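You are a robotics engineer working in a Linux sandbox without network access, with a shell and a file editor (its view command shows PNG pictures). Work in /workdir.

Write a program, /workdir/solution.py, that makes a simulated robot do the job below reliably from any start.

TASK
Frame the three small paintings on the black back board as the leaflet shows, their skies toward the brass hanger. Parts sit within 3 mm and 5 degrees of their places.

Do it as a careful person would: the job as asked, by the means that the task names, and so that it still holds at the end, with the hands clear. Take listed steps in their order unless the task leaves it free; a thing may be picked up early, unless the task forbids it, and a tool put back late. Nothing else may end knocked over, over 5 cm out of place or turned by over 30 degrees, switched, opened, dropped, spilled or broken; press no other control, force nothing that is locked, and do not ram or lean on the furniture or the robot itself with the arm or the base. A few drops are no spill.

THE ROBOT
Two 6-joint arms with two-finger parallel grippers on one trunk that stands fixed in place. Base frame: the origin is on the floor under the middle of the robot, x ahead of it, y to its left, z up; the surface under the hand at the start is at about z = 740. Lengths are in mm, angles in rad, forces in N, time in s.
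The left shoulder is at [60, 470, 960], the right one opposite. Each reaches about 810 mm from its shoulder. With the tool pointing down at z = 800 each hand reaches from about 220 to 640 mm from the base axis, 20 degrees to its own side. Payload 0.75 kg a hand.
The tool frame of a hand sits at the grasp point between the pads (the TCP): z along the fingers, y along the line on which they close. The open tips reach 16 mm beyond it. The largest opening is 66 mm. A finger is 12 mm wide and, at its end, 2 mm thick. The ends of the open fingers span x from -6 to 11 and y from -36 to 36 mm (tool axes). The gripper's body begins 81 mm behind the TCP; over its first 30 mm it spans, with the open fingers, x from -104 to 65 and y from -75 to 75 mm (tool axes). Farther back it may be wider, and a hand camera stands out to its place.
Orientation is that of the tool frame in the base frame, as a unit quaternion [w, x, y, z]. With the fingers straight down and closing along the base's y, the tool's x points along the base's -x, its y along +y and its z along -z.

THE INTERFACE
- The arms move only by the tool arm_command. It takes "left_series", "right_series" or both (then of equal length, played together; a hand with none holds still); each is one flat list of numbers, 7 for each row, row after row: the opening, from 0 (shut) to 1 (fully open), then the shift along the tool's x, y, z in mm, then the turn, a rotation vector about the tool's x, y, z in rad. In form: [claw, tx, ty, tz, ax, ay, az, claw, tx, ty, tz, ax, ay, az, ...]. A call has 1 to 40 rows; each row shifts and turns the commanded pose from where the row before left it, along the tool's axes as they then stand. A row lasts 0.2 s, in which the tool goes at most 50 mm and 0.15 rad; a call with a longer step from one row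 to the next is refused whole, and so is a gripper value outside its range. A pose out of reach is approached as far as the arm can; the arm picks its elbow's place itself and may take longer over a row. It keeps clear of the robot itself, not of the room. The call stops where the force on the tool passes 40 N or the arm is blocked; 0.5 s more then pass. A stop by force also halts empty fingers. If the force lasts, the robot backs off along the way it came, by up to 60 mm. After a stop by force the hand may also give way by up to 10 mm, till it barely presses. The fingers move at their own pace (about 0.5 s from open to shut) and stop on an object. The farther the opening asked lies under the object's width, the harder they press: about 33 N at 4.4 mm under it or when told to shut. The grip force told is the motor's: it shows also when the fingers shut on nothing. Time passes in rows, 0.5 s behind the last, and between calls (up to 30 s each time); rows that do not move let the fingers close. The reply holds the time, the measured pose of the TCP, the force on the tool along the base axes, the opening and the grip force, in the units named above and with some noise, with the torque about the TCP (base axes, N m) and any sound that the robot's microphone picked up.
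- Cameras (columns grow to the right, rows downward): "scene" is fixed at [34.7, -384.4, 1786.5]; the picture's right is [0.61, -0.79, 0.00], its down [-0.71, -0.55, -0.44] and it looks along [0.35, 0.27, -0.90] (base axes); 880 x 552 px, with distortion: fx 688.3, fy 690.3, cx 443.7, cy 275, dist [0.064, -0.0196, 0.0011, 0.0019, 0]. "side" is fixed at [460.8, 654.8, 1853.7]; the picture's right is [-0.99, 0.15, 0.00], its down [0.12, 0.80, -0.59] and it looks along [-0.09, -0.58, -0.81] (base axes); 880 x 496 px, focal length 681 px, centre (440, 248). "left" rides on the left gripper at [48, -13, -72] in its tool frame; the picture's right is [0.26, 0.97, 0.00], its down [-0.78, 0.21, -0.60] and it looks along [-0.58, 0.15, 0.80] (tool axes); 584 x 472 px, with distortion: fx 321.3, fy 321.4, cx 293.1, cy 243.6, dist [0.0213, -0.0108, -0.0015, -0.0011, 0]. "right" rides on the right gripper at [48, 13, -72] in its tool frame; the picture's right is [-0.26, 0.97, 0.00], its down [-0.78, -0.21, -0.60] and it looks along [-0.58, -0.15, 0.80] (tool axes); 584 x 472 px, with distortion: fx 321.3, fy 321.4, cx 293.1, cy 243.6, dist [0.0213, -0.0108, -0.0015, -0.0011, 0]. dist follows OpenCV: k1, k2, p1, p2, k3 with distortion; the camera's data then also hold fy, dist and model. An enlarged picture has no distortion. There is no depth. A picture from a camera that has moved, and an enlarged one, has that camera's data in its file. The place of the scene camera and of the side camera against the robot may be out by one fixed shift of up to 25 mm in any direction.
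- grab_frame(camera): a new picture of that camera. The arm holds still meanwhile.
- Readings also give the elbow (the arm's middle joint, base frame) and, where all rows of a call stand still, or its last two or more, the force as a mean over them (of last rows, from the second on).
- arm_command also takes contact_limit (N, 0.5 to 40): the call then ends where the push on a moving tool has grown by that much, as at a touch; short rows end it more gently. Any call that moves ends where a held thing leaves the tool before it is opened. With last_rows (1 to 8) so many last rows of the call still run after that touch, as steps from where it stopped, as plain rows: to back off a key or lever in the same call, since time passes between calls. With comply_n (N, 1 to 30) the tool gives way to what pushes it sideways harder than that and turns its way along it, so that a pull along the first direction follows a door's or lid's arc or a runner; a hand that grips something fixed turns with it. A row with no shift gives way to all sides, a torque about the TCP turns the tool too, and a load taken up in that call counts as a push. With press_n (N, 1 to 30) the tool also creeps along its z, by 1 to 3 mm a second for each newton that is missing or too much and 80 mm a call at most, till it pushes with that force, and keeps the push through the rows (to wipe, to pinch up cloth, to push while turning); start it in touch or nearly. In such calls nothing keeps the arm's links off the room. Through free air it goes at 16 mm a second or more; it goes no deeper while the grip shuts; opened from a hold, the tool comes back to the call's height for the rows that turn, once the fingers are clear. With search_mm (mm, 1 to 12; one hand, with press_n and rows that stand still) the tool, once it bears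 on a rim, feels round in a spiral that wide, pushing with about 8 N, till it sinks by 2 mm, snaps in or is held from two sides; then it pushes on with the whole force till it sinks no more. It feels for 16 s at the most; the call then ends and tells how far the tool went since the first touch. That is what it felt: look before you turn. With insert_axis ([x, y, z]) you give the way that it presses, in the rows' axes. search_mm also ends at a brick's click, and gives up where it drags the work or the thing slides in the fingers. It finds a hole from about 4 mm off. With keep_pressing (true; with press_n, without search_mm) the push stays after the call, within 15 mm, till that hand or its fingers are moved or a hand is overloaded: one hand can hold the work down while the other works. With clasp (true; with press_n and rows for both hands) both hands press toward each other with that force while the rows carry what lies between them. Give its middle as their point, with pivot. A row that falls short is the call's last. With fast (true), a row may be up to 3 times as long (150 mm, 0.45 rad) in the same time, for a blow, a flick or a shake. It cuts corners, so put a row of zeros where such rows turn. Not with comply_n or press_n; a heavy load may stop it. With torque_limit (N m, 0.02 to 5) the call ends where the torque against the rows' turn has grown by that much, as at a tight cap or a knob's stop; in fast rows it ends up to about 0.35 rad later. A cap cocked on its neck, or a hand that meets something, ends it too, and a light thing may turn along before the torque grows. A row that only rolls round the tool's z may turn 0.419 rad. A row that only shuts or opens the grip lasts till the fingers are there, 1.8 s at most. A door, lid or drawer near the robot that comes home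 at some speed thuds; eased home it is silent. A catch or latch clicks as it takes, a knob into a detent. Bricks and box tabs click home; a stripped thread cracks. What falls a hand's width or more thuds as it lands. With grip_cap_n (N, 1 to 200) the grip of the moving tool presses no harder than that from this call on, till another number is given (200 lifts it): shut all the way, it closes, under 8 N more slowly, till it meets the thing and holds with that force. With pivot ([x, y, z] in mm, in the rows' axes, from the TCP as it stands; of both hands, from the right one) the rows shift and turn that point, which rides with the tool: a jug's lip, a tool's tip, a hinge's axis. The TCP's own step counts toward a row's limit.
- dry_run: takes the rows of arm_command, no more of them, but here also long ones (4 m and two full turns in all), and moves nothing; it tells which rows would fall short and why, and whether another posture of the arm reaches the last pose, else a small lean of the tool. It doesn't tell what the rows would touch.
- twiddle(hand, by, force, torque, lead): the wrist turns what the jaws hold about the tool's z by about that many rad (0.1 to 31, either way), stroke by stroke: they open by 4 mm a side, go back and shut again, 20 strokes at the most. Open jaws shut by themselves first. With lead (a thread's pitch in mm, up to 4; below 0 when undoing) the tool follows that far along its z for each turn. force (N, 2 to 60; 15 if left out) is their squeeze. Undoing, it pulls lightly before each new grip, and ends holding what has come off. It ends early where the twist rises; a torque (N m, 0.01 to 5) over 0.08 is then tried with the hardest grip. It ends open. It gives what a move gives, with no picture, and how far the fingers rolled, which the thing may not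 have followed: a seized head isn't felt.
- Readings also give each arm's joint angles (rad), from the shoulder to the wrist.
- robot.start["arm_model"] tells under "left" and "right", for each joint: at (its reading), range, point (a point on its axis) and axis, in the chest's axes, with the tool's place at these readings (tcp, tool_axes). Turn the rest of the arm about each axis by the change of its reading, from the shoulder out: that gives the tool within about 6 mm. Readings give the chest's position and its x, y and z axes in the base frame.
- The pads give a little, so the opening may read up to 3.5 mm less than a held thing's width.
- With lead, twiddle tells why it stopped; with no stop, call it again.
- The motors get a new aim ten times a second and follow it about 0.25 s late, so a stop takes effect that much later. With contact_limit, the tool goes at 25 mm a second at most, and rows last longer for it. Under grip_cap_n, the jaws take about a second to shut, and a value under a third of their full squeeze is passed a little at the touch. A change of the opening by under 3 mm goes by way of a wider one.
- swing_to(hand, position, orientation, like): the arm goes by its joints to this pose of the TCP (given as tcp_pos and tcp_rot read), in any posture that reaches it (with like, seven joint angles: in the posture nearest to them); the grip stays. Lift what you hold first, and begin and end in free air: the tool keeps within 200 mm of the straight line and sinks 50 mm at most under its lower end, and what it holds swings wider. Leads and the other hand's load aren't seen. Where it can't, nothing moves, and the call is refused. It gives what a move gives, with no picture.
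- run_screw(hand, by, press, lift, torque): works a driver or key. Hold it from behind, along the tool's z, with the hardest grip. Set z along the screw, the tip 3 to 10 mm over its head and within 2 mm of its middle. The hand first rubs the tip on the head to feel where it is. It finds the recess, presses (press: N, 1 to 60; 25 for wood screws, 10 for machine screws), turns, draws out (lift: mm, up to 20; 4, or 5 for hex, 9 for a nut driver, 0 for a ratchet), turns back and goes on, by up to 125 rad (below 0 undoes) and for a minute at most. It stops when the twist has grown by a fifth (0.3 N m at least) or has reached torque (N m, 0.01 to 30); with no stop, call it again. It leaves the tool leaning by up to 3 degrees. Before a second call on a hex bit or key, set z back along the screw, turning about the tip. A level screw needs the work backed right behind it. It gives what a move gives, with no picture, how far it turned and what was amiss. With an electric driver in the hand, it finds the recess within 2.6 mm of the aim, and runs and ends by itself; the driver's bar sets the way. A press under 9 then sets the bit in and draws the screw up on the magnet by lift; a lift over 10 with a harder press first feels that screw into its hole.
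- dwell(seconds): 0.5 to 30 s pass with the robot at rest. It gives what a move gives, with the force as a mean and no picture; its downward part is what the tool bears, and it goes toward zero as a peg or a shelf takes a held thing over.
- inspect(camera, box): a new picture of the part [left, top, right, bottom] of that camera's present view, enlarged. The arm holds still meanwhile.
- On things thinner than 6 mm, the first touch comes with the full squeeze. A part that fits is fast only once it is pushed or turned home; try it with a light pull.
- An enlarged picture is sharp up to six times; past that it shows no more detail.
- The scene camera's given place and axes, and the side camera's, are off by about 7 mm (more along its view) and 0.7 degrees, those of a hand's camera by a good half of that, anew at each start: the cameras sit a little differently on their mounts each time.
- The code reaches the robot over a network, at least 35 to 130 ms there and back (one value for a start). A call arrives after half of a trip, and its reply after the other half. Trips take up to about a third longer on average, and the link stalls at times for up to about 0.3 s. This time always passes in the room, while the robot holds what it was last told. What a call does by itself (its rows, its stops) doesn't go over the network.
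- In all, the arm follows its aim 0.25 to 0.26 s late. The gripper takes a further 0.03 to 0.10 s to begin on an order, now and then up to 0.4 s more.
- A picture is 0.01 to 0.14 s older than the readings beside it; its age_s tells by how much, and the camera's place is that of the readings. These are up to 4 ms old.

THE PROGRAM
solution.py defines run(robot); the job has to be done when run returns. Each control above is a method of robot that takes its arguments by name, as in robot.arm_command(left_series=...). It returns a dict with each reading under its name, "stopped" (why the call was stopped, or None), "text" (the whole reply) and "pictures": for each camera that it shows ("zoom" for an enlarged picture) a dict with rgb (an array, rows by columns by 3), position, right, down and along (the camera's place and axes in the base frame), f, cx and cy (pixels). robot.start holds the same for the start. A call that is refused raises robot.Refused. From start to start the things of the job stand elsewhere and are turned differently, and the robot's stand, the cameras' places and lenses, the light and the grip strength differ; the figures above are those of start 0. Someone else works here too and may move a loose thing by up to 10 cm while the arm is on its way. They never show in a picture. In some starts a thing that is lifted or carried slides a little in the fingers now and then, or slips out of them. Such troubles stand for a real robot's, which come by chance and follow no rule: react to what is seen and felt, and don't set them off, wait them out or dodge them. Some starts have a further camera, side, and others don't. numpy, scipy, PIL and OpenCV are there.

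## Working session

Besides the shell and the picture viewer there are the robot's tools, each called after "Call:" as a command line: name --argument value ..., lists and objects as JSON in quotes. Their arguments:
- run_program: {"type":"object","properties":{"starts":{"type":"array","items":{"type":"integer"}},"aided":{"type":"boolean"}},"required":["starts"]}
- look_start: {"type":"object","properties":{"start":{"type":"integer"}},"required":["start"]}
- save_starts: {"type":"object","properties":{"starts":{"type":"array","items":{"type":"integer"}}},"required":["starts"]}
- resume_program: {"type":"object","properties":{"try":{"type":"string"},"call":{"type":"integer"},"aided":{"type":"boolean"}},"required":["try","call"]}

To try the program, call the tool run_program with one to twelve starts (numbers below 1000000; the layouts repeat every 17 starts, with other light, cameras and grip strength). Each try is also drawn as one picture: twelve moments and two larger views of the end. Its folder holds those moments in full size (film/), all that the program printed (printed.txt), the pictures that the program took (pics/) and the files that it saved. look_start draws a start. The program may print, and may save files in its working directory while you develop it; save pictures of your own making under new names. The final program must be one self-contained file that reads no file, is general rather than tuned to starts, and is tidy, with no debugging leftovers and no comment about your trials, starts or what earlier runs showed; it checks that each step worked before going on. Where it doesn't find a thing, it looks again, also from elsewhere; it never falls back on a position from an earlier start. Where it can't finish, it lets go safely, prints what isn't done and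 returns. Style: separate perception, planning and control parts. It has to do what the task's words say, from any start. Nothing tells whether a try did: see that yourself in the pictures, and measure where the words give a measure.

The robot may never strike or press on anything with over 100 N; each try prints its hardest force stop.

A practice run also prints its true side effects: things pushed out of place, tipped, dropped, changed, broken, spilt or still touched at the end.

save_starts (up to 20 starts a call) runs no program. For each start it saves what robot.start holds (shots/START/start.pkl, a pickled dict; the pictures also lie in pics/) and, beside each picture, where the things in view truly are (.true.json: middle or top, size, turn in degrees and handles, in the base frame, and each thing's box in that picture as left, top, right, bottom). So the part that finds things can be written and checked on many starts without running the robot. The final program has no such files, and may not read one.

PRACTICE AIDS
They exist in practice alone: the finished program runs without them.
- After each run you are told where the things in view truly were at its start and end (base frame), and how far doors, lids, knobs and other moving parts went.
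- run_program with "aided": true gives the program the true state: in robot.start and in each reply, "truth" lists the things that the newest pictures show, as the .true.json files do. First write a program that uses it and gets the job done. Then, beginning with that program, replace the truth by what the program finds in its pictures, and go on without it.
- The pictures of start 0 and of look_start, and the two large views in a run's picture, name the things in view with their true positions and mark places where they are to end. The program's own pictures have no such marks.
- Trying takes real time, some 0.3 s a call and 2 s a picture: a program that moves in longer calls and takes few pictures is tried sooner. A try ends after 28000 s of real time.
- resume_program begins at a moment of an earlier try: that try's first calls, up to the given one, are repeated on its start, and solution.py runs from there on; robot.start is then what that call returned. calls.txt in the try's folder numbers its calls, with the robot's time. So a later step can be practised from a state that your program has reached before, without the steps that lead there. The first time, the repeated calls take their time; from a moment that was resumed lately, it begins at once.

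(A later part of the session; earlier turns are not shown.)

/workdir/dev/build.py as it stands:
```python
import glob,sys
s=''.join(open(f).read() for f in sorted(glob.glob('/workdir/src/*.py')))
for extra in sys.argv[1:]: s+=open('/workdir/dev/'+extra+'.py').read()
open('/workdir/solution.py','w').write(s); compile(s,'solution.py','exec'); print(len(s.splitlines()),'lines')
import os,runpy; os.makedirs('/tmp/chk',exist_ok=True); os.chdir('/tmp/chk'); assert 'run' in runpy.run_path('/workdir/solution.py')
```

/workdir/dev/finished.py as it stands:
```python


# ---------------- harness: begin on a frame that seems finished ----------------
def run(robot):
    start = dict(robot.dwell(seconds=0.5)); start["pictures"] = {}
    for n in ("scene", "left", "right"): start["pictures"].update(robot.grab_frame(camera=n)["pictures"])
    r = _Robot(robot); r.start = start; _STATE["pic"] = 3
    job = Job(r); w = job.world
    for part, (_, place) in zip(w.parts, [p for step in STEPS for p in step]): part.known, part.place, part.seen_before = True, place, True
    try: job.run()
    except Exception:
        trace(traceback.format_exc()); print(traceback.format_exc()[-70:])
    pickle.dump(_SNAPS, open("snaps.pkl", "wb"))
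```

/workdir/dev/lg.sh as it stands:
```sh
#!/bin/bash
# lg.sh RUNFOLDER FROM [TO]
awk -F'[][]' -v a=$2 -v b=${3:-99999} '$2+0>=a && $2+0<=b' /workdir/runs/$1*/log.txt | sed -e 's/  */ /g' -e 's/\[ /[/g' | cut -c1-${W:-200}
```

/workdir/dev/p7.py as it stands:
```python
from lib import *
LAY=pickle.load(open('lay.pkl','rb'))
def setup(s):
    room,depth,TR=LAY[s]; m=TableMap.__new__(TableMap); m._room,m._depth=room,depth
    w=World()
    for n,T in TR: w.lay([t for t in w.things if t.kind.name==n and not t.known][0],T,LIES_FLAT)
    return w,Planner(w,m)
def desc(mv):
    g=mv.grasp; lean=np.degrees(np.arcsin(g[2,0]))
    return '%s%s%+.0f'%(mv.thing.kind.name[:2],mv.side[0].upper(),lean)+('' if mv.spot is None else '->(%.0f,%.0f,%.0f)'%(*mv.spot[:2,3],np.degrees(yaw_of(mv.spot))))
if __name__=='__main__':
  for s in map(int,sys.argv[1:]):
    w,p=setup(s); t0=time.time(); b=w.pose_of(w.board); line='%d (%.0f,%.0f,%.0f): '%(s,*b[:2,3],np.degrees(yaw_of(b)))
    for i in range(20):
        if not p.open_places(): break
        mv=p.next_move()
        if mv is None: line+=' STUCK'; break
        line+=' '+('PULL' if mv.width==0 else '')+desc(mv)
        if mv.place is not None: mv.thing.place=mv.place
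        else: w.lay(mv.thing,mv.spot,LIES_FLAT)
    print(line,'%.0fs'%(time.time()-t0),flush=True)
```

```bash
cd /workdir; grep -E "MOVE|PRINT|STOPPED|INSPECT|SHIFT (left|right) long|SEAT (left|right)|creep" runs/043_start94/log.txt | cut -c1-260; cd dev; time python3 p7.py $(seq 17 33) 2>&1 | tail -60
```

```text
[18] INSPECT 4
[24]   SHIFT left long moulding [  0. -73.] 7.1 sup 0.93 wk 0.93 n 55
[24]   SHIFT left long moulding [ 0. 73.] 0.3 sup 0.97 wk 0.97 n 44
[27]   SHIFT left long moulding [  0. -73.] 1.0 sup 1.00 wk 1.00 n 135
[27]   SHIFT left long moulding [ 0. 73.] 0.6 sup 1.00 wk 1.00 n 25
[33]   SHIFT right long moulding [  0. -73.] 1.0 sup 1.00 wk 1.00 n 129
[33]   SHIFT right long moulding [ 0. 73.] 1.0 sup 1.00 wk 1.00 n 49
[36]   SHIFT right long moulding [  0. -73.] 5.5 sup 0.91 wk 0.72 n 58
[36]   SHIFT right long moulding [ 0. 73.] 0.7 sup 0.98 wk 0.98 n 76
[36] PRINT Setback: the long moulding sits askew.
[41] MOVE long moulding right lean 0 off 3 cost 0.0 place
[55]   creep True 9 z 779.0 1.6,0.0,22.7/-2 -0.3,0.2,19.7/-5 -0.5,0.2,18.3/-5 -0.5,0.5,15.1/-3 -0.4,0.6,12.7/-6 -0.9,0.6,9.3/-7 -1.2,0.6,7.6/-7 -0.6,0.6,4.8/-6 -0.8,0.2,2.2/-6 -0.5,-0.1,-0.6/-4
[68]   creep True 4 z 767.0 -0.9,-0.1,10.9/-8 -0.1,-0.1,7.9/-9 -0.6,0.2,5.6/-9 -0.6,0.1,3.6/-8 -0.6,-0.1,1.0/-6
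[80]   creep True 11 z 751.0 -0.0,-4.9,16.6/-6 -0.2,-4.3,14.8/-4 1.6,-3.5,12.3/-4 1.9,-3.2,10.4/-8 1.4,-2.3,10.2/-13 0.1,-1.1,10.1/-1 0.0,-0.6,9.6/5 -0.2,0.3,7.4/7 -0.2,0.0,6.2/7 -0.2,0.2,6.1/7 -0.4,0.4,6.0/6 -0.5,1.4,0.4/-2
[87]   SHIFT right long moulding [  0. -73.] 0.3 sup 1.00 wk 1.00 n 93
[87]   SEAT right long moulding True shift 0.3
[93] INSPECT 4
[96]   SHIFT left long moulding [  0. -73.] 0.8 sup 0.98 wk 0.91 n 63
[96]   SHIFT left long moulding [ 0. 73.] 0.5 sup 0.97 wk 0.97 n 47
[99]   SHIFT left long moulding [  0. -73.] 0.4 sup 1.00 wk 1.00 n 139
[99]   SHIFT left long moulding [ 0. 73.] 0.8 sup 1.00 wk 0.93 n 30
[105]   SHIFT right long moulding [  0. -73.] 0.3 sup 0.99 wk 0.99 n 114
[105]   SHIFT right long moulding [ 0. 73.] 0.4 sup 1.00 wk 1.00 n 50
[108]   SHIFT right long moulding [  0. -73.] 0.4 sup 1.00 wk 1.00 n 83
[108]   SHIFT right long moulding [ 0. 73.] 0.7 sup 0.98 wk 0.98 n 79
[110] PRINT The triptych is framed.
17 (421,-138,-70):  foL+0->(365,40,23) foR+10 laL+0->(365,40,-158) laR+10 fiL+18->(365,40,-158) fiR+10 loR+0 loR+0 shR+0 shR+0 14s
18 (497,-87,-5):  baR+0->(460,-40,60) fiL+18 laL+18 foL+18->(315,140,90) foR+25 loR+0 loR-10 shR+0 shR+0->(315,40,-90) shL-10 10s
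19 (435,-130,-90):  laR+0 fiL+0->(265,40,90) fiR+0 foL+0->(290,40,45) foR+0 loR+0 loR+0 shR+0 PULLshR-20->(514,-171,101) shR+10 7s
20 (515,6,-172):  loL+0->(315,240,-90) baL+12->(400,-20,180) fiL+0 laL+10 foL+25 loL+0 loR+0 shR+0 shR+25 16s
21 (519,-79,-112):  foL+31 fiL+10->(340,40,-135) fiR-10 laL+0->(315,90,90) laR+18 loR+0 loR+18 shR+0 shR+0->(340,-110,90) shL+25 7s
22 (544,-167,22):  baR+0->(460,-200,0) laL+0->(390,90,-158) laR+18 foL+10->(390,90,23) foR+18 fiL+18->(390,90,23) fiR+18 loR+0 loR+18 shR+0 shR+10 13s
23 (509,-47,-85):  baR+12->(480,20,-105) foL-10 laL+10 fiL+25 loL+0 loR+25 shR+0 shR+0->(340,15,68) shL+0 9s
24 (528,-23,-97):  loR+0->(290,-310,90) baR+12->(440,0,-120) foL-10 laL-10 fiL+18 loR-10 loR+10 shR+0 shR-10->(340,90,68) shL+0 15s
25 (515,-70,-85):  loR+0->(565,-535,-113) baR-12->(400,-40,0) foL+0 laL+10 fiL+25 loR+0 loR-10 shR+0 shR-18 14s
26 (479,-100,-97):  foL+0->(515,290,45) baR+12->(400,80,-75) foL+0 laL+0 fiL+10 loL+0 loR+0->(265,-35,90) loL+0 shR+0 shR+0->(265,-35,-90) shL+0 18s
27 (499,-87,-86):  baR+0->(460,-100,-90) laL+0->(315,140,90) laR+25 foL+0->(315,140,90) foR+25 PULLfiL-30->(597,234,24) fiL+10->(390,115,45) fiR+25 loR+0 loR+10 shR+0 shR+25 16s
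28 (506,-137,15):  baR+0->(460,-180,-15) laL+0->(390,15,-90) laR+10 foL+0->(390,15,-90) foR+10 PULLfiL-15->(497,144,-150) fiL+0->(390,15,90) fiR+10 loR+0 loR+0 shR+0 shR+0 16s
29 (467,2,5):  loR+0->(265,-210,-90) baR+0->(440,0,45) fiL-10 laL-10 foL+18 loR-10 loR+18 shR+0 shR-10->(290,65,68) shL-10 20s
30 (521,-10,-178):  laL+0->(340,290,0) baL+12->(400,100,105) laL+0 fiL+0 foL+10 loL-10 loR+10 shR+10 shR+0->(340,-110,-67) shL-18 16s
31 (576,-31,-8):  shR-10->(615,-460,23) baR+22->(520,-220,-15) laL+10->(465,15,90) laR+18 PULLfiL-22->(586,339,112) fiL+10->(465,15,90) fiR+18 PULLfoL-28->(558,242,66) foL+10->(465,40,68) foR+18 loR+0 loR+0 shR+0 shR+18 18s
32 (479,-41,-75):  loR+0->(565,-310,-113) baR-12->(400,-40,0) foL-10 laL+10 fiL+25 loR+0 loR+10 shR+0 shR+18 15s
33 (462,-90,-75):  baR+0->(440,20,-120) foL+0 laL+10 fiL+10 loR-10 loR+10 shR+0 shR+0->(265,-35,90) shL+0 13s
real	3m56.653s
user	3m47.480s
sys	0m8.702s
```

```bash
cd /workdir; python3 dev/build.py debug
```

```text
2307 lines
```

Call:
run_program --starts '[103,105,106,108,110,111,112,116,117,128,123,104]' --aided true

```text
start 103: the program ran to its end; ended at 1056 s after 638 calls; force stops 0; side effects: none; picture: runs/044_start103/film.png
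truly, at the start (base frame, mm): back board middle [498.0, -74.0, 750.0], turned -5.0 degrees; forest painting middle [579.0, 124.0, 749.0], turned -86.0 degrees; lake painting middle [332.0, 124.0, 749.0], turned 72.0 degrees; field painting middle [575.0, 284.0, 749.0], turned 54.0 degrees; long frame moulding middle [298.0, -64.0, 751.0], turned -99.0 degrees; long frame moulding middle [585.0, -449.0, 751.0], turned 2.0 degrees; short frame moulding middle [442.0, -237.0, 751.0], turned 17.0 degrees; short frame moulding middle [368.0, -341.0, 751.0], turned -10.0 degrees
truly, at the end (base frame, mm): back board middle [440.0, -210.0, 750.0], turned -12.0 degrees; forest painting middle [369.0, -208.0, 760.0], turned -12.0 degrees; lake painting middle [438.0, -222.0, 760.0], turned -12.0 degrees; field painting middle [506.0, -237.0, 760.0], turned -12.0 degrees; long frame moulding middle [423.0, -294.0, 762.0], turned -12.0 degrees; long frame moulding middle [453.0, -151.0, 762.0], turned 168.0 degrees; short frame moulding middle [318.0, -198.0, 762.0], turned -102.0 degrees; short frame moulding middle [557.0, -247.0, 762.0], turned 78.0 degrees; grooved ledge middle [385.0, -765.0, 748.0], turned -88.0 degrees; square collar middle [475.0, -700.0, 753.0], turned -97.0 degrees; square collar middle [475.0, -765.0, 753.0], turned -83.0 degrees
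[154] Setback: the right arm was stopped: stopped in row 3 (right hand): the
[638] The triptych is framed.

start 105: the program ran to its end; ended at 751 s after 488 calls; force stops 0; side effects: none; picture: runs/044_start105/film.png
truly, at the start (base frame, mm): back board middle [517.0, -7.0, 750.0], turned -172.0 degrees; forest painting middle [602.0, 234.0, 749.0], turned 163.0 degrees; lake painting middle [428.0, 234.0, 749.0], turned -52.0 degrees; field painting middle [435.0, 366.0, 749.0], turned -73.0 degrees; long frame moulding middle [289.0, -24.0, 751.0], turned -87.0 degrees; long frame moulding middle [610.0, -404.0, 751.0], turned 118.0 degrees; short frame moulding middle [518.0, -205.0, 751.0], turned -7.0 degrees; short frame moulding middle [405.0, -301.0, 751.0], turned 160.0 degrees
truly, at the end (base frame, mm): back board middle [471.0, 15.0, 750.0], turned -123.0 degrees; forest painting middle [498.0, 81.0, 760.0], turned -123.0 degrees; lake painting middle [460.0, 22.0, 760.0], turned -123.0 degrees; field painting middle [422.0, -37.0, 760.0], turned -123.0 degrees; long frame moulding middle [399.0, 61.0, 762.0], turned -123.0 degrees; long frame moulding middle [522.0, -18.0, 762.0], turned 57.0 degrees; short frame moulding middle [395.0, -81.0, 762.0], turned -33.0 degrees; short frame moulding middle [527.0, 124.0, 762.0], turned 147.0 degrees; grooved ledge middle [385.0, -715.0, 748.0], turned -88.0 degrees; square collar middle [475.0, -650.0, 753.0], turned -97.0 degrees; square collar middle [475.0, -715.0, 753.0], turned -83.0 degrees; easel post middle [575.0, -675.0, 851.0], turned -90.0 degrees
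[51] Setback: the fingers did not close on the back board.
[488] The triptych is framed.

start 106: the program ran to its end; ended at 851 s after 544 calls; force stops 0; side effects: none; picture: runs/044_start106/film.png
truly, at the start (base frame, mm): back board middle [531.0, -84.0, 750.0], turned -112.0 degrees; forest painting middle [343.0, 288.0, 749.0], turned 29.0 degrees; lake painting middle [332.0, 185.0, 749.0], turned 91.0 degrees; field painting middle [567.0, 163.0, 749.0], turned 125.0 degrees; long frame moulding middle [349.0, -162.0, 751.0], turned -95.0 degrees; long frame moulding middle [495.0, -470.0, 751.0], turned 139.0 degrees; short frame moulding middle [563.0, -278.0, 751.0], turned 176.0 degrees; short frame moulding middle [505.0, -335.0, 751.0], turned 2.0 degrees
truly, at the end (base frame, mm): back board middle [463.0, -38.0, 750.0], turned -112.0 degrees; forest painting middle [477.0, 32.0, 760.0], turned -112.0 degrees; lake painting middle [451.0, -33.0, 760.0], turned -112.0 degrees; field painting middle [424.0, -98.0, 760.0], turned -112.0 degrees; long frame moulding middle [383.0, -5.0, 762.0], turned -112.0 degrees; long frame moulding middle [518.0, -60.0, 762.0], turned 68.0 degrees; short frame moulding middle [404.0, -146.0, 762.0], turned -22.0 degrees; short frame moulding middle [496.0, 80.0, 762.0], turned 158.0 degrees; grooved ledge middle [385.0, -765.0, 748.0], turned -88.0 degrees
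[65] Setback: the back board is not where it was seen.
[544] The triptych is framed.

start 108: the program ran to its end; ended at 859 s after 497 calls; force stops 0; side effects: none; picture: runs/044_start108/film.png
truly, at the start (base frame, mm): back board middle [522.0, -46.0, 750.0], turned -85.0 degrees; forest painting middle [443.0, 222.0, 749.0], turned 83.0 degrees; lake painting middle [375.0, 339.0, 749.0], turned 138.0 degrees; field painting middle [522.0, 360.0, 749.0], turned 58.0 degrees; long frame moulding middle [316.0, 30.0, 751.0], turned -87.0 degrees; long frame moulding middle [379.0, -429.0, 751.0], turned 130.0 degrees; short frame moulding middle [504.0, -232.0, 751.0], turned -5.0 degrees; short frame moulding middle [357.0, -213.0, 751.0], turned 86.0 degrees
truly, at the end (base frame, mm): back board middle [399.0, 0.0, 750.0], turned -1.0 degrees; forest painting middle [329.0, -12.0, 760.0], turned -1.0 degrees; lake painting middle [399.0, -13.0, 760.0], turned -1.0 degrees; field painting middle [469.0, -14.0, 760.0], turned -1.0 degrees; long frame moulding middle [398.0, -87.0, 762.0], turned -1.0 degrees; long frame moulding middle [400.0, 60.0, 762.0], turned 179.0 degrees; short frame moulding middle [521.0, -15.0, 762.0], turned 89.0 degrees; short frame moulding middle [277.0, -12.0, 762.0], turned -91.0 degrees; grooved ledge middle [385.0, -715.0, 748.0], turned -88.0 degrees; square collar middle [475.0, -650.0, 753.0], turned -97.0 degrees; square collar middle [475.0, -715.0, 753.0], turned -83.0 degrees
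[497] The triptych is framed.

start 110: the program ran to its end; ended at 818 s after 519 calls; force stops 0; side effects: none; picture: runs/044_start110/film.png
truly, at the start (base frame, mm): back board middle [528.0, -69.0, 750.0], turned -85.0 degrees; forest painting middle [426.0, 172.0, 749.0], turned -151.0 degrees; lake painting middle [454.0, 291.0, 749.0], turned 89.0 degrees; field painting middle [580.0, 265.0, 749.0], turned 152.0 degrees; long frame moulding middle [319.0, -101.0, 751.0], turned -83.0 degrees; long frame moulding middle [428.0, -437.0, 751.0], turned -176.0 degrees; short frame moulding middle [470.0, -295.0, 751.0], turned 4.0 degrees; short frame moulding middle [536.0, -378.0, 751.0], turned 4.0 degrees; leaflet middle [793.0, -151.0, 873.0], turned -97.0 degrees
truly, at the end (base frame, mm): back board middle [398.0, -32.0, 750.0], turned -2.0 degrees; forest painting middle [328.0, -43.0, 760.0], turned -2.0 degrees; lake painting middle [397.0, -45.0, 760.0], turned -2.0 degrees; field painting middle [467.0, -48.0, 760.0], turned -2.0 degrees; long frame moulding middle [394.0, -119.0, 762.0], turned -2.0 degrees; long frame moulding middle [400.0, 28.0, 762.0], turned 178.0 degrees; short frame moulding middle [276.0, -40.0, 762.0], turned -92.0 degrees; short frame moulding middle [520.0, -50.0, 762.0], turned 88.0 degrees; grooved ledge middle [385.0, -765.0, 748.0], turned -88.0 degrees; square collar middle [475.0, -700.0, 753.0], turned -97.0 degrees; square collar middle [475.0, -765.0, 753.0], turned -83.0 degrees
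[89] Setback: the fingers did not get down around the back board.
[519] The triptych is framed.

start 111: the program ran to its end; ended at 996 s after 573 calls; force stops 0; side effects: none; picture: runs/044_start111/film.png
truly, at the start (base frame, mm): back board middle [492.0, -102.0, 750.0], turned -97.0 degrees; forest painting middle [402.0, 180.0, 749.0], turned -25.0 degrees; lake painting middle [373.0, 304.0, 749.0], turned -122.0 degrees; field painting middle [550.0, 193.0, 749.0], turned -72.0 degrees; long frame moulding middle [261.0, -55.0, 751.0], turned -87.0 degrees; long frame moulding middle [318.0, -484.0, 751.0], turned 126.0 degrees; short frame moulding middle [508.0, -276.0, 751.0], turned 3.0 degrees; short frame moulding middle [344.0, -191.0, 751.0], turned -87.0 degrees
truly, at the end (base frame, mm): back board middle [438.0, 74.0, 750.0], turned -78.0 degrees; forest painting middle [410.0, 139.0, 760.0], turned -77.0 degrees; lake painting middle [425.0, 71.0, 760.0], turned -78.0 degrees; field painting middle [440.0, 2.0, 760.0], turned -78.0 degrees; long frame moulding middle [496.0, 87.0, 762.0], turned 102.0 degrees; long frame moulding middle [354.0, 55.0, 762.0], turned -78.0 degrees; short frame moulding middle [399.0, 190.0, 762.0], turned -168.0 degrees; short frame moulding middle [451.0, -48.0, 762.0], turned 13.0 degrees; grooved ledge middle [335.0, -765.0, 748.0], turned -88.0 degrees; square collar middle [425.0, -700.0, 753.0], turned -97.0 degrees; square collar middle [425.0, -765.0, 753.0], turned -83.0 degrees; easel post middle [525.0, -725.0, 851.0], turned -90.0 degrees; easel post middle [525.0, -795.0, 851.0], turned -90.0 degrees
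[141] Setback: the lake painting is not where it was seen.
[172] Setback: the left arm was stopped: stopped in row 4 (left hand): the h
[573] The triptych is framed.

start 112: the program ran to its end; ended at 998 s after 598 calls; force stops 0; side effects: none; picture: runs/044_start112/film.png
truly, at the start (base frame, mm): back board middle [512.0, -86.0, 750.0], turned -86.0 degrees; forest painting middle [503.0, 112.0, 749.0], turned 79.0 degrees; lake painting middle [443.0, 262.0, 749.0], turned -51.0 degrees; field painting middle [698.0, 190.0, 749.0], turned -66.0 degrees; long frame moulding middle [342.0, -80.0, 751.0], turned -87.0 degrees; long frame moulding middle [559.0, -489.0, 751.0], turned 34.0 degrees; short frame moulding middle [468.0, -288.0, 751.0], turned 9.0 degrees; short frame moulding middle [434.0, -373.0, 751.0], turned 2.0 degrees
truly, at the end (base frame, mm): back board middle [474.0, -196.0, 750.0], turned -90.0 degrees; forest painting middle [460.0, -126.0, 760.0], turned -90.0 degrees; lake painting middle [461.0, -196.0, 760.0], turned -90.0 degrees; field painting middle [461.0, -266.0, 760.0], turned -90.0 degrees; long frame moulding middle [388.0, -197.0, 762.0], turned -90.0 degrees; long frame moulding middle [534.0, -195.0, 762.0], turned 90.0 degrees; short frame moulding middle [462.0, -318.0, 762.0], turned 1.0 degrees; short frame moulding middle [460.0, -74.0, 762.0], turned -180.0 degrees; grooved ledge middle [385.0, -765.0, 748.0], turned -88.0 degrees; square collar middle [475.0, -700.0, 753.0], turned -97.0 degrees; square collar middle [475.0, -765.0, 753.0], turned -83.0 degrees
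[598] The triptych is framed.

start 116: the program ran to its end; ended at 1057 s after 666 calls; force stops 0; side effects: none; picture: runs/044_start116/film.png
truly, at the start (base frame, mm): back board middle [578.0, -18.0, 750.0], turned -8.0 degrees; forest painting middle [676.0, 188.0, 749.0], turned -24.0 degrees; lake painting middle [549.0, 214.0, 749.0], turned 99.0 degrees; field painting middle [716.0, 349.0, 749.0], turned 22.0 degrees; long frame moulding middle [365.0, -70.0, 751.0], turned -99.0 degrees; long frame moulding middle [480.0, -419.0, 751.0], turned -176.0 degrees; short frame moulding middle [591.0, -231.0, 751.0], turned 30.0 degrees; short frame moulding middle [473.0, -353.0, 751.0], turned 179.0 degrees
truly, at the end (base frame, mm): back board middle [519.0, -196.0, 750.0], turned -12.0 degrees; forest painting middle [448.0, -193.0, 760.0], turned -12.0 degrees; lake painting middle [516.0, -208.0, 760.0], turned -12.0 degrees; field painting middle [584.0, -223.0, 760.0], turned -13.0 degrees; long frame moulding middle [500.0, -280.0, 762.0], turned -12.0 degrees; long frame moulding middle [532.0, -137.0, 762.0], turned 168.0 degrees; short frame moulding middle [397.0, -182.0, 762.0], turned -102.0 degrees; short frame moulding middle [635.0, -234.0, 762.0], turned 78.0 degrees; grooved ledge middle [435.0, -715.0, 748.0], turned -88.0 degrees
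[143] Setback: the lake painting is not where it was seen.
[666] The triptych is framed.

start 117: the program ran to its end; ended at 810 s after 503 calls; force stops 0; side effects: none; picture: runs/044_start117/film.png
truly, at the start (base frame, mm): back board middle [492.0, -37.0, 750.0], turned -75.0 degrees; forest painting middle [539.0, 206.0, 749.0], turned 69.0 degrees; lake painting middle [347.0, 246.0, 749.0], turned -77.0 degrees; field painting middle [498.0, 361.0, 749.0], turned -89.0 degrees; long frame moulding middle [313.0, 1.0, 751.0], turned -80.0 degrees; long frame moulding middle [579.0, -453.0, 751.0], turned -112.0 degrees; short frame moulding middle [386.0, -231.0, 751.0], turned 6.0 degrees; short frame moulding middle [413.0, -320.0, 751.0], turned -6.0 degrees
truly, at the end (base frame, mm): back board middle [421.0, -70.0, 750.0], turned -13.0 degrees; forest painting middle [350.0, -67.0, 760.0], turned -13.0 degrees; lake painting middle [418.0, -82.0, 760.0], turned -13.0 degrees; field painting middle [486.0, -98.0, 760.0], turned -12.0 degrees; long frame moulding middle [401.0, -154.0, 762.0], turned -13.0 degrees; long frame moulding middle [434.0, -11.0, 762.0], turned 167.0 degrees; short frame moulding middle [299.0, -56.0, 762.0], turned -103.0 degrees; short frame moulding middle [537.0, -109.0, 762.0], turned 77.0 degrees; grooved ledge middle [385.0, -715.0, 748.0], turned -88.0 degrees; square collar middle [475.0, -650.0, 753.0], turned -97.0 degrees; square collar middle [475.0, -715.0, 753.0], turned -83.0 degrees
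[503] The triptych is framed.

start 128: the program ran to its end; ended at 953 s after 536 calls; force stops 0; side effects: none; picture: runs/044_start128/film.png
truly, at the start (base frame, mm): back board middle [492.0, -101.0, 750.0], turned -97.0 degrees; forest painting middle [402.0, 180.0, 749.0], turned -25.0 degrees; lake painting middle [373.0, 304.0, 749.0], turned -122.0 degrees; field painting middle [550.0, 193.0, 749.0], turned -72.0 degrees; long frame moulding middle [261.0, -55.0, 751.0], turned -87.0 degrees; long frame moulding middle [318.0, -484.0, 751.0], turned 126.0 degrees; short frame moulding middle [508.0, -276.0, 751.0], turned 3.0 degrees; short frame moulding middle [344.0, -190.0, 751.0], turned -87.0 degrees
truly, at the end (base frame, mm): back board middle [420.0, 76.0, 750.0], turned -63.0 degrees; forest painting middle [377.0, 133.0, 760.0], turned -63.0 degrees; lake painting middle [408.0, 70.0, 760.0], turned -63.0 degrees; field painting middle [440.0, 8.0, 760.0], turned -63.0 degrees; long frame moulding middle [474.0, 103.0, 762.0], turned 117.0 degrees; long frame moulding middle [343.0, 37.0, 762.0], turned -63.0 degrees; short frame moulding middle [354.0, 179.0, 762.0], turned -153.0 degrees; short frame moulding middle [463.0, -39.0, 762.0], turned 27.0 degrees; grooved ledge middle [335.0, -765.0, 748.0], turned -88.0 degrees; square collar middle [425.0, -700.0, 753.0], turned -97.0 degrees; easel post middle [525.0, -725.0, 851.0], turned -90.0 degrees; easel post middle [525.0, -795.0, 851.0], turned -90.0 degrees
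[204] Setback: the left arm was stopped: stopped in row 1 (left hand): the h
[536] The triptych is framed.

start 123: the program ran to its end; ended at 1096 s after 742 calls; force stops 0; side effects: none; picture: runs/044_start123/film.png
truly, at the start (base frame, mm): back board middle [531.0, -84.0, 750.0], turned -112.0 degrees; forest painting middle [343.0, 289.0, 749.0], turned 29.0 degrees; lake painting middle [332.0, 185.0, 749.0], turned 91.0 degrees; field painting middle [567.0, 163.0, 749.0], turned 125.0 degrees; long frame moulding middle [349.0, -162.0, 751.0], turned -95.0 degrees; long frame moulding middle [495.0, -470.0, 751.0], turned 139.0 degrees; short frame moulding middle [563.0, -278.0, 751.0], turned 176.0 degrees; short frame moulding middle [505.0, -334.0, 751.0], turned 2.0 degrees
truly, at the end (base frame, mm): back board middle [446.0, -32.0, 750.0], turned -120.0 degrees; forest painting middle [469.0, 35.0, 760.0], turned -120.0 degrees; lake painting middle [434.0, -25.0, 760.0], turned -120.0 degrees; field painting middle [399.0, -86.0, 760.0], turned -120.0 degrees; long frame moulding middle [498.0, -62.0, 762.0], turned 60.0 degrees; long frame moulding middle [371.0, 11.0, 762.0], turned -120.0 degrees; short frame moulding middle [374.0, -131.0, 762.0], turned -30.0 degrees; short frame moulding middle [495.0, 80.0, 762.0], turned 150.0 degrees; grooved ledge middle [385.0, -765.0, 748.0], turned -88.0 degrees; square collar middle [475.0, -700.0, 753.0], turned -97.0 degrees; square collar middle [475.0, -765.0, 753.0], turned -83.0 degrees
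[494] Setback: the long moulding does not sit at its place.
[742] The triptych is framed.

start 104: the program ran to its end; ended at 913 s after 563 calls; force stops 0; side effects: none; picture: runs/044_start104/film.png
truly, at the start (base frame, mm): back board middle [448.0, -130.0, 750.0], turned -90.0 degrees; forest painting middle [434.0, 77.0, 749.0], turned -90.0 degrees; lake painting middle [282.0, 50.0, 749.0], turned -44.0 degrees; field painting middle [356.0, 188.0, 749.0], turned 23.0 degrees; long frame moulding middle [260.0, -175.0, 751.0], turned -100.0 degrees; long frame moulding middle [403.0, -514.0, 751.0], turned -167.0 degrees; short frame moulding middle [589.0, -121.0, 751.0], turned 101.0 degrees; short frame moulding middle [501.0, -426.0, 751.0], turned -5.0 degrees; leaflet middle [754.0, -213.0, 873.0], turned -95.0 degrees
truly, at the end (base frame, mm): back board middle [448.0, -130.0, 750.0], turned -90.0 degrees; forest painting middle [434.0, -61.0, 760.0], turned -90.0 degrees; lake painting middle [435.0, -130.0, 760.0], turned -90.0 degrees; field painting middle [435.0, -200.0, 760.0], turned -90.0 degrees; long frame moulding middle [508.0, -130.0, 762.0], turned 90.0 degrees; long frame moulding middle [362.0, -131.0, 762.0], turned -90.0 degrees; short frame moulding middle [434.0, -9.0, 762.0], turned -180.0 degrees; short frame moulding middle [435.0, -252.0, 762.0], turned 0.0 degrees; grooved ledge middle [335.0, -815.0, 748.0], turned -88.0 degrees; square collar middle [425.0, -750.0, 753.0], turned -97.0 degrees; square collar middle [425.0, -815.0, 753.0], turned -83.0 degrees; easel post middle [525.0, -775.0, 851.0], turned -90.0 degrees; easel post middle [525.0, -845.0, 851.0], turned -90.0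 degrees
[97] Setback: the left arm was stopped: stopped in row 5 (left hand): the h
[563] The triptych is framed.
```

```bash
cd /workdir; for d in runs/044_*; do awk -v d=$d '/INSPECT/{f=1; n=$3} f&&/SHIFT/{ for(i=1;i<=NF;i++) if($i=="sup"||$i=="none"){v=$(i-1); if($i=="none") no++; if(v>m)m=v} c++} END{print d, "views",n,"checks",c,"none",no+0,"max",m}' $d/log.txt; done; W=300 dev/lg.sh 044_start105 28 56 | grep -v surprise; echo; W=400 dev/lg.sh 044_start110 62 92 | grep -v surprise
```

```text
runs/044_start103 views 4 checks 28 none 3 max 0.5
runs/044_start104 views 4 checks 28 none 1 max 0.7
runs/044_start105 views 4 checks 28 none 0 max 0.8
runs/044_start106 views 4 checks 28 none 0 max 0.7
runs/044_start108 views 4 checks 28 none 0 max 0.7
runs/044_start110 views 4 checks 28 none 0 max 0.7
runs/044_start111 views 4 checks 28 none 0 max 0.5
runs/044_start112 views 4 checks 28 none 2 max 0.7
runs/044_start116 views 4 checks 28 none 3 max 0.5
runs/044_start117 views 4 checks 28 none 0 max 0.6
runs/044_start123 views 4 checks 28 none 0 max 0.7
runs/044_start128 views 4 checks 28 none 0 max 0.7
[28] mount right True [1.57 -0.31 6.52 -0.25 0.17 0.06] joints [-24. -1. 2. 51. 6. 70.]
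[28] fit right back sup 0.90 wk 0.82 n 192 lk 0.96 v 0.83 d [-0. 0.14 -0.41 0.21 0.29 0.01]
[28] fit right fores sup 0.99 wk 0.98 n 25 lk 0.84 v 1.00 d [-0.07 0.24 0.68 -0.04 0.04 0.01]
[29] mv r n15 to [428. -36. 900.] miss [1.8 0.4 -0.3] dq [211 -115 286 -249 -335 1282] e [-1.4 -0.8 4.3 -4. -12.9 0.8]
[30] mount right True [1.5 -0.42 6.53 -0.33 0.21 0.08] joints [-25. -2. 3. 52. 9. 69.]
[30] fit right back sup 0.99 wk 0.98 n 247 lk 0.96 v 0.76 d [0.28 0.59 -0.85 0.17 -0.26 -0.09]
[30] MOVE back board right lean 12 off 70 cost 15.8 (array([460., 20.]), np.float64(-120.0))
[31] mv r n26 to [446. -8. 887.] miss [2.1 0.5 -0.8] dq [-108 277 -490 368 329 1540] e [-2.3 6.4 -8.9 1.2 -2.1 6.2]
[32] fit right back sup 1.00 wk 0.99 n 236 lk 0.97 v 0.51 d [-0.79 -0.48 0.06 -0.24 0.38 -0.04]
[32] fit right short sup 1.00 wk 1.00 n 79 lk 0.91 v 0.95 d [-0.12 -0.09 0.23 0.15 -0.08 0.06]
[32] fit right short sup 1.00 wk 1.00 n 62 lk 0.92 v 0.96 d [-0.13 -0.16 -0.18 0.25 -0.09 -0. ]
[33] mv r n4 to [446. -8. 807.] miss [-2.8 0.8 0.7] dq [2 60 151 7 -203 -41] e [4.9 -5.9 8.9 -1.7 -1.9 4.7]
[34] fit right back sup 0.61 wk 0.02 n 159 lk 0.84 v 0.37 d [5.89 -1.78 -0.3 -0.09 0.12 -0.06]
[34] fit right back sup 0.94 wk 0.92 n 247 lk 0.95 v 0.36 d [5.9 -6.47 -0.31 -0.17 0.11 -0.11]
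[35] mv r n2 to [439. -2. 791.] miss [-1.4 1. -0.4] dq [10 24 12 3 -38 7] e [2.9 -0.6 2.5 -0.1 -2.6 -2.9]
[49] creep False 14 z 768.0 -1.4,1.0,22.6/-5 -2.1,0.1,18.4/-3 -2.4,0.0,16.8/-3 -1.5,-0.7,12.9/-0 0.3,0.0,11.7/-0 0.4,0.2,10.5/-0 0.6,0.3,8.0/-0 0.9,0.5,5.6/-0 1.0,0.5,4.1/2 1.4,0.7,3.7/1 1.4,0.7,3.8/2 1.4,0.6,3.7/3 1.2,0.5,3.8/3 1.2,0.6,3.7/4 1.5,0.6,3.6/3
[50] pushed 1.5 [440.2 -1.7 771.9]
[51] PRINT Setback: the fingers did not close on the back board.
[52] mv r n4 to [431. 4. 855.] miss [1.4 -1.9 -3.6] dq [0 -108 -75 -13 180 35] e [-2.7 16.6 -21.6 -4.5 19.6 -1.8]
[54] mv r n34 to [392. -66. 987.] miss [-1.1 -1.3 3.4] dq [34 -318 121 -170 324 -2258] e [3.5 -14.6 14. -8.8 -6.3 -3.4]

[62] mv r n12 to [418. -510. 791.] miss [0.2 0.5 3.3] dq [0 -81 -5 -5 86 6] e [1.4 -9.6 0.8 -0.4 5.3 7. ]
[62] MOVE back board right lean -12 off 70 cost 13.2 (array([400., -40.]), np.float64(0.0))
[63] mv r n3 to [418. -510. 855.] miss [-0.3 0.1 0.9] dq [0 -142 -44 -7 187 10] e [0.6 -3.4 1.3 -1.1 0.9 -0.6]
[64] mv r n18 to [528. -137. 888.] miss [-0.5 -1. -7.1] dq [783 519 -984 -155 300 739] e [1.8 19.3 -13.3 -7.2 15.5 -1.6]
[65] fit right back sup 0.99 wk 0.98 n 166 lk 0.96 v 0.37 d [1.13 0.46 -0.48 0.04 -0.06 0.06]
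[66] mv r n4 to [528. -137. 808.] miss [3.1 -0.7 -2. ] dq [-2 79 108 -6 -207 29] e [-4.3 11.1 -14.6 0.7 3.7 -4.3]
[67] fit right back sup 0.17 wk 0.02 n 41 lk 0.52 v 0.31 d [1.91 2.29 0.72 0.05 0.18 0.28]
[67] fit right back sup 0.97 wk 0.96 n 204 lk 0.92 v 0.33 d [13.57 3.42 -0.03 0. 0.12 0.1 ]
[68] mv r n2 to [532. -150. 792.] miss [3.8 -2.5 1.1] dq [-21 0 52 1 -56 -18] e [-6.5 1.8 -6.6 -3.2 0.5 -8.4]
[89] creep False 21 z 769.0 3.8,-2.5,24.1/-3 2.0,-3.9,20.8/-3 1.3,-3.8,20.2/-3 0.1,-2.3,19.6/-5 -0.9,-1.1,16.0/-3 -0.5,0.1,16.0/-2 -1.7,0.5,11.8/-4 0.5,2.1,11.8/-5 0.1,1.9,10.5/-4 -0.1,0.7,7.8/-8 0.3,-1.1,5.7/-6 0.7,-0.8,5.7/-6 0.9,-0.6,5.4/-6 1.3,-0.2,5.4/-8 2.1,0.3,5.4/-9 2.9,1.0,5.3/-8 2.9,1.0,5.2/-8 2.5,0.7,5.2/3 2.2,0.6,5.1/9 2.1,0.5,5.1/11 2.0,0.5,5.0/12 1.6,0.2,5.0/21
[89] PRINT Setback: the fingers did not get down around the back board.
[91] mv r n4 to [533. -152. 855.] miss [-2.2 1.6 -5.1] dq [0 -125 -51 17 175 -29] e [2.7 7.3 3. 5.9 -4. -7.5]
[92] mv r n10 to [406. -205. 987.] miss [-3.7 0.5 4.2] dq [22 -458 279 121 380 -642] e [3.8 -16.4 9.8 5.3 -1.2 -1. ]
```

```bash
cd /workdir; grep -E "MOVE|PRINT|SEAT (left|right)" runs/044_start123/log.txt | cut -c1-150;  W=420 dev/lg.sh 044_start123 405 505 | grep -v -E "SEAT scene|SHIFT scene"
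```

```text
[28] MOVE long moulding right lean 0 off 3 cost 6.5 (array([ 315., -285.]), np.float64(-90.0))
[63] MOVE back board right lean 0 off 70 cost 17.0 (array([440., -20.]), np.float64(-120.0))
[87] MOVE forest painting left lean 10 off -4 cost 3.4 place
[138]   SEAT left forest painting True shift 0.3
[138] MOVE lake painting left lean 18 off -5 cost 4.0 place
[182]   SEAT left lake painting True shift 0.4
[182] MOVE field painting left lean 10 off 4 cost 8.5 (array([315.,  90.]), np.float64(-90.0))
[216] MOVE field painting right lean 10 off 15 cost 3.7 place
[346]   SEAT right field painting True shift 0.4
[346] MOVE long moulding right lean 0 off 19 cost 3.2 place
[395]   SEAT right long moulding True shift 0.2
[395] MOVE long moulding right lean 10 off -4 cost 3.4 place
[494]   SEAT right long moulding False shift 2.7
[494] PRINT Setback: the long moulding does not sit at its place.
[504] MOVE long moulding right lean -10 off -21 cost 0.6 place
[551]   SEAT right long moulding True shift 0.2
[551] MOVE short moulding right lean 0 off 3 cost 3.0 place
[612]   SEAT right short moulding True shift 0.3
[612] MOVE short moulding right lean 0 off 3 cost 7.5 (array([290.,  40.]), np.float64(-90.0))
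[649] MOVE short moulding left lean -10 off -1 cost 3.4 place
[719]   SEAT left short moulding True shift 0.5
[742] PRINT The triptych is framed.
[410] creep True 10 z 761.0 0.0,0.1,23.2/-1 0.2,0.1,20.6/-3 -0.1,0.3,18.4/-4 0.7,-0.6,15.6/-2 0.3,-0.3,13.5/1 -0.4,-1.2,10.1/-1 -1.0,-1.3,7.5/1 -1.8,-1.4,4.2/1 -1.2,-0.1,2.8/-11 -1.0,-0.5,1.1/-8 -1.1,-0.2,0.5/-2
[412] fit right long * sup 0.98 wk 0.98 n 144 lk 0.71 v 0.62 d [-0.71 0.36 -0.08 -0.72 0.29 -0.23]
[412] surprise 2 sd [0.54 0.15 0.35 0.28 0.2 0.1 ] err [2.1 1.9 -0.3 -1. 0.3 -0.5]
[413] mv r n3 to [314. -281. 816.] miss [-1.5 1.3 2.9] dq [9 -158 -8 11 157 -18] e [3.3 -9.2 0.3 7.7 7. -9.1]
[416] mv r n64 to [469. -49. 816.] miss [0.3 -2.4 -7.7] dq [49 620 -1122 244 212 3575] e [-4. 15.7 -5. 2.4 3.1 -6.4]
[417] mv r n2 to [469. -49. 842.] miss [-1.4 1. -5.6] dq [4 -50 -19 -4 54 10] e [5.4 17.9 -16.8 -8.7 13.3 4.6]
[418] fit right back sup 0.99 wk 0.99 n 219 lk 0.86 v 0.31 d [0.69 0.66 0.41 0.1 0.16 -0.21]
[418] surprise 4 sd [0.51 0.53 0.19 0.06 0.06 0.11] err [-0.8 3. -0.1 0. 0. 0.2]
[418] fit right long * sup 0.91 wk 0.91 n 146 lk 0.84 v 0.62 d [-0.5 0.08 -0.13 -0.1 -0.07 0.05]
[418] surprise 1 sd [0.51 0.1 0.28 0.2 0.17 0.07] err [0.2 -2.6 1.3 -0.4 0.9 -0.5]
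[419] mv r n3 to [500. -68. 807.] miss [2. -1. -1.8] dq [-67 69 -31 24 -48 -72] e [-4.3 6.4 -6.2 3.2 -0.1 -4.8]
[420] mv r n2 to [500. -68. 798.] miss [-2. 5.1 0.5] dq [4 7 12 -2 -18 3] e [8. 3.1 -7.2 2. -1.7 5.2]
[421] fit right back sup 1.00 wk 0.99 n 162 lk 0.85 v 0.22 d [0. -0.02 0.15 0.19 0.31 0.07]
[421] surprise 4 sd [0.49 0.53 0.18 0.06 0.06 0.1 ] err [-0.7 2.9 -0.1 0. 0.1 0.2]
[421] fit right long * sup 0.99 wk 0.99 n 114 lk 0.78 v 0.61 d [-0.09 0.34 -0.29 0.8 0.2 0.14]
[421] surprise 8 sd [0.49 0.09 0.24 0.17 0.15 0.06] err [0.8 -2.9 1.2 0.3 -0.2 0.4]
[428] creep True 7 z 767.0 3.9,2.9,10.3/3 2.2,4.6,7.0/2 0.8,4.2,5.4/3 0.2,1.7,4.8/3 -0.1,0.8,4.5/3 0.2,0.5,2.9/3 0.1,-1.0,1.5/3 0.1,-1.0,-0.7/3
[429] fit right back sup 0.96 wk 0.94 n 165 lk 0.83 v 0.18 d [0.09 0.02 0.04 0.09 0.17 0.01]
[429] surprise 1 sd [0.48 0.53 0.18 0.06 0.06 0.1 ] err [-0.7 2.9 -0.1 0. 0.1 0.2]
[429] fit right long * sup 1.00 wk 1.00 n 120 lk 0.73 v 0.61 d [0.02 0.19 -0.13 0.49 0.13 0.1 ]
[429] surprise 3 sd [0.48 0.08 0.22 0.15 0.14 0.05] err [0.3 -3.1 1.1 0.3 -0. 0.4]
[445] creep False 16 z 751.0 0.6,-2.4,15.1/3 -0.7,-0.9,12.8/3 -0.4,0.3,11.8/5 -0.6,0.2,10.1/5 -0.5,0.3,9.2/3 -0.3,0.6,5.7/5 0.2,0.5,5.6/5 0.4,0.3,5.5/5 0.8,0.1,5.5/5 1.0,-0.0,5.3/5 1.0,-0.1,5.3/4 1.1,-0.1,5.3/6 1.0,-0.1,5.4/6 1.0,-0.2,5.5/6 0.9,-0.3,5.5/6 0.9,-0.2,5.5/8 0.8,-0.2,5.5/8
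[446] pushed 4 [500.7 -67.7 777.7]
[447] fit right back sup 0.96 wk 0.94 n 161 lk 0.84 v 0.18 d [-0.56 0.35 0.22 -0.11 0.16 0.05]
[447] surprise 3 sd [0.47 0.53 0.18 0.06 0.06 0.1 ] err [0.1 3.5 -0.1 0. 0.1 0.2]
[447] fit right long * sup 0.87 wk 0.12 n 108 lk 0.60 v 0.61 d [0.54 0.38 -0.16 0.28 0.81 -0.3 ]
[447] fit right long * sup 0.99 wk 0.99 n 84 lk 0.68 v 0.56 d [-0.86 0.24 0.19 0.65 4.07 0.26]
[447] surprise 338 sd [1.94 0.16 0.69 0.49 0.49 0.13] err [-0.5 -3.2 5.7 0.3 3.1 -0.1]
[448] mv r n2 to [502. -68. 808.] miss [-0.4 -1.5 -2. ] dq [0 -47 -14 -3 61 5] e [-0.2 -1.6 9.8 -4.3 -6.6 5. ]
[449] mv r n3 to [469. -50. 842.] miss [-2. 1.8 -0.6] dq [63 -133 138 0 -65 67] e [5.1 0.2 1.8 -1.7 -2.2 5.7]
[450] fit right back sup 0.99 wk 0.99 n 223 lk 0.84 v 0.33 d [1.96 -0.41 -0.17 -0.05 -0.02 -0.56]
[450] surprise 25 sd [0.47 0.53 0.18 0.06 0.06 0.1 ] err [-2. 3.3 -0.1 0. 0.1 0.2]
[450] fit right long * sup 0.89 wk 0.89 n 153 lk 0.81 v 0.58 d [-2.73 -0.39 -0.33 -1.57 -1.25 -0.25]
[450] surprise 4 sd [1.38 0.14 0.45 0.26 0.35 0.1 ] err [-0.6 -3.9 1.5 -1.7 -1.4 0.2]
[451] mv r n3 to [501. -67. 807.] miss [2. -3.6 -0.2] dq [-73 114 -104 44 26 -88] e [-7. -2.5 5.4 0.7 -1.1 -3.8]
[452] mv r n2 to [501. -66. 798.] miss [-0.6 4. 3. ] dq [7 17 -1 1 -17 1] e [5.2 -4.3 -0.2 2.1 -7.5 -2.7]
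[453] fit right back sup 0.99 wk 0.99 n 184 lk 0.83 v 0.24 d [0.72 -0.16 0.16 0.21 0.22 -0.27]
[453] surprise 8 sd [0.46 0.52 0.18 0.05 0.05 0.09] err [-1.8 3.3 -0.1 0. 0.1 0.1]
[453] fit right long * sup 0.99 wk 0.99 n 114 lk 0.75 v 0.58 d [0.9 0.32 -0.2 0.94 0.42 0.12]
[453] surprise 7 sd [1.09 0.1 0.34 0.2 0.29 0.08] err [0. -3.4 -0.3 0.3 -0.5 -0.3]
[461] creep True 8 z 767.0 5.4,1.2,12.8/10 3.9,2.7,10.2/8 3.6,2.7,9.9/8 2.3,3.2,8.5/8 0.5,2.4,6.8/9 0.1,0.9,6.4/7 -0.5,0.9,4.5/8 -1.3,-1.3,1.8/10 -0.5,-1.6,0.4/10
[462] fit right back sup 0.97 wk 0.94 n 165 lk 0.83 v 0.20 d [0.4 0.09 -0.05 0.08 0.19 -0.18]
[462] surprise 4 sd [0.46 0.52 0.18 0.05 0.05 0.09] err [-1.7 3.3 -0.1 0. 0.1 0.1]
[462] fit right long * sup 1.00 wk 1.00 n 121 lk 0.70 v 0.57 d [0.62 0.13 0.03 0.48 0.21 0.07]
[462] surprise 2 sd [0.93 0.09 0.29 0.17 0.25 0.07] err [-0. -3.5 0.2 0.7 0.5 -0.3]
[478] creep False 16 z 751.0 0.8,-2.8,16.2/11 2.0,-1.9,16.7/4 1.2,-1.5,14.7/3 0.1,1.3,12.1/3 -0.2,1.4,11.5/3 -0.4,1.4,11.4/3 -0.4,1.2,11.2/3 -0.7,0.3,9.9/6 0.1,0.0,9.6/7 0.6,-0.3,9.3/7 2.2,-0.9,9.3/6 2.8,-1.4,9.3/5 2.9,-1.4,9.2/4 3.0,-1.3,9.2/5 2.7,-1.3,9.3/4 1.4,-0.8,9.3/3 -0.7,0.0,9.2/3
[487] creep False 9 z 751.0 -2.7,0.0,9.2/3 -2.9,0.0,9.2/3 -5.0,0.9,7.4/4 -4.6,1.0,5.3/4 -4.5,1.0,5.2/4 -4.0,0.6,5.3/4 -2.9,0.2,5.1/6 -1.9,-0.2,5.0/8 -0.2,-0.7,4.9/8 -0.0,-0.9,4.9/9
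[488] pushed 4 [502.4 -66.8 777.2]
[489] fit right back sup 0.96 wk 0.93 n 126 lk 0.84 v 0.18 d [-2.38 1.17 -0.28 0.09 0.17 0.02]
[489] surprise 28 sd [0.45 0.52 0.18 0.05 0.05 0.09] err [1.3 1.9 -0.1 0. 0.1 0.1]
[489] fit right long * sup 0.94 wk 0.28 n 111 lk 0.64 v 0.56 d [1.86 0.25 -0.13 0.31 1.1 -0.09]
[489] fit right long * sup 0.99 wk 0.99 n 81 lk 0.64 v 0.54 d [-0.18 0.15 0.53 0.64 3.03 0.31]
[489] surprise 34 sd [0.87 0.08 0.26 0.16 0.22 0.06] err [-1.1 -2.5 5.2 0.2 0.6 -0.2]
[492] mv r n12 to [501. -67. 808.] miss [0.5 -0.8 -0.3] dq [0 -49 -10 -4 60 7] e [0.1 0.6 -0.6 -6.3 1.2 10.1]
[493] mv r n3 to [499. -68. 861.] miss [-3.1 2. 0.5] dq [11 -27 -142 -37 224 38] e [5.9 -10.2 18.1 0.4 -12.9 1.6]
[494] fit right back sup 0.86 wk 0.80 n 272 lk 0.84 v 0.63 d [-1.56 0.67 0.43 -0.02 0.14 -0.07]
[494] surprise 7 sd [0.45 0.52 0.18 0.05 0.05 0.09] err [1.1 2. -0.1 0. 0.1 0.1]
[494] fit right long sup 1.00 wk 1.00 n 111 lk 0.72 v 0.74 d [-0.59 -1.16 8.77 -0.15 1.24 0.76]
[494] SHIFT right long moulding [0. 73.] 2.7 sup 1.00 wk 1.00 n 111
[494] surprise 5 sd [2.1 1.55 1.4 4.4 1.21 0.17] err [1.9 -4.6 12.4 -5.1 2.7 0.1]
[494] SEAT right long moulding False shift 2.7
[494] PRINT Setback: the long moulding does not sit at its place.
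[497] mv r n42 to [412. -124. 987.] miss [-2.1 -1.6 4.7] dq [47 -362 218 -56 319 -2846] e [2.3 -16.7 11.7 -4.2 -1.5 -4.2]
[501] fit scene back sup 0.98 wk 0.97 n 341 lk 0.91 v 1.00 d [-1.79 0.87 -0.17 -0.2 -0.11 -0.07]
[501] surprise 33 sd [0.42 0.47 0.18 0.05 0.05 0.08] err [0.8 2.7 0. 0. 0.1 0.1]
[501] fit scene fores sup 0.98 wk 0.98 n 63 lk 0.85 v 1.00 d [0.09 0.26 -0.18 0.1 0.01 -0. ]
[501] fit scene lake sup 1.00 wk 1.00 n 66 lk 0.91 v 1.00 d [0.04 0.48 -0.32 0.12 0.04 -0.01]
[501] fit scene field sup 0.93 wk 0.92 n 54 lk 0.92 v 1.00 d [0.03 0.67 0.01 1.08 0.01 -0.22]
[501] fit scene long sup 1.00 wk 1.00 n 115 lk 0.84 v 1.00 d [-0.33 0.08 0.84 -0.39 0.04 -0.02]
[502] fit scene long sup 0.99 wk 0.94 n 178 lk 0.89 v 1.00 d [-3.95 1.19 -2.42 1.14 0.23 0.02]
[502] surprise 11 sd [0.54 0.49 0.81 0.41 0.46 0.1 ] err [-1.4 -4.5 8.9 -3.8 2.6 0.1]
[503] fit scene short sup 1.00 wk 1.00 n 186 lk 0.89 v 1.00 d [0.08 -0.19 -0.28 -1.1 -0.25 -0.01]
[503] surprise 16 sd [0.55 0.52 0.14 0.05 0.05 0.09] err [-3.5 1.9 0. -0.1 -0. 0.1]
[504] fit scene short sup 1.00 wk 1.00 n 163 lk 0.91 v 1.00 d [-0.57 0.16 1.82 -0.28 0.03 0. ]
[504] surprise 1 sd [0.57 0.49 0.14 0.05 0.05 0.1 ] err [2.5 -2.7 0. -0. 0. 0. ]
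[504] MOVE long moulding right lean -10 off -21 cost 0.6 place
```

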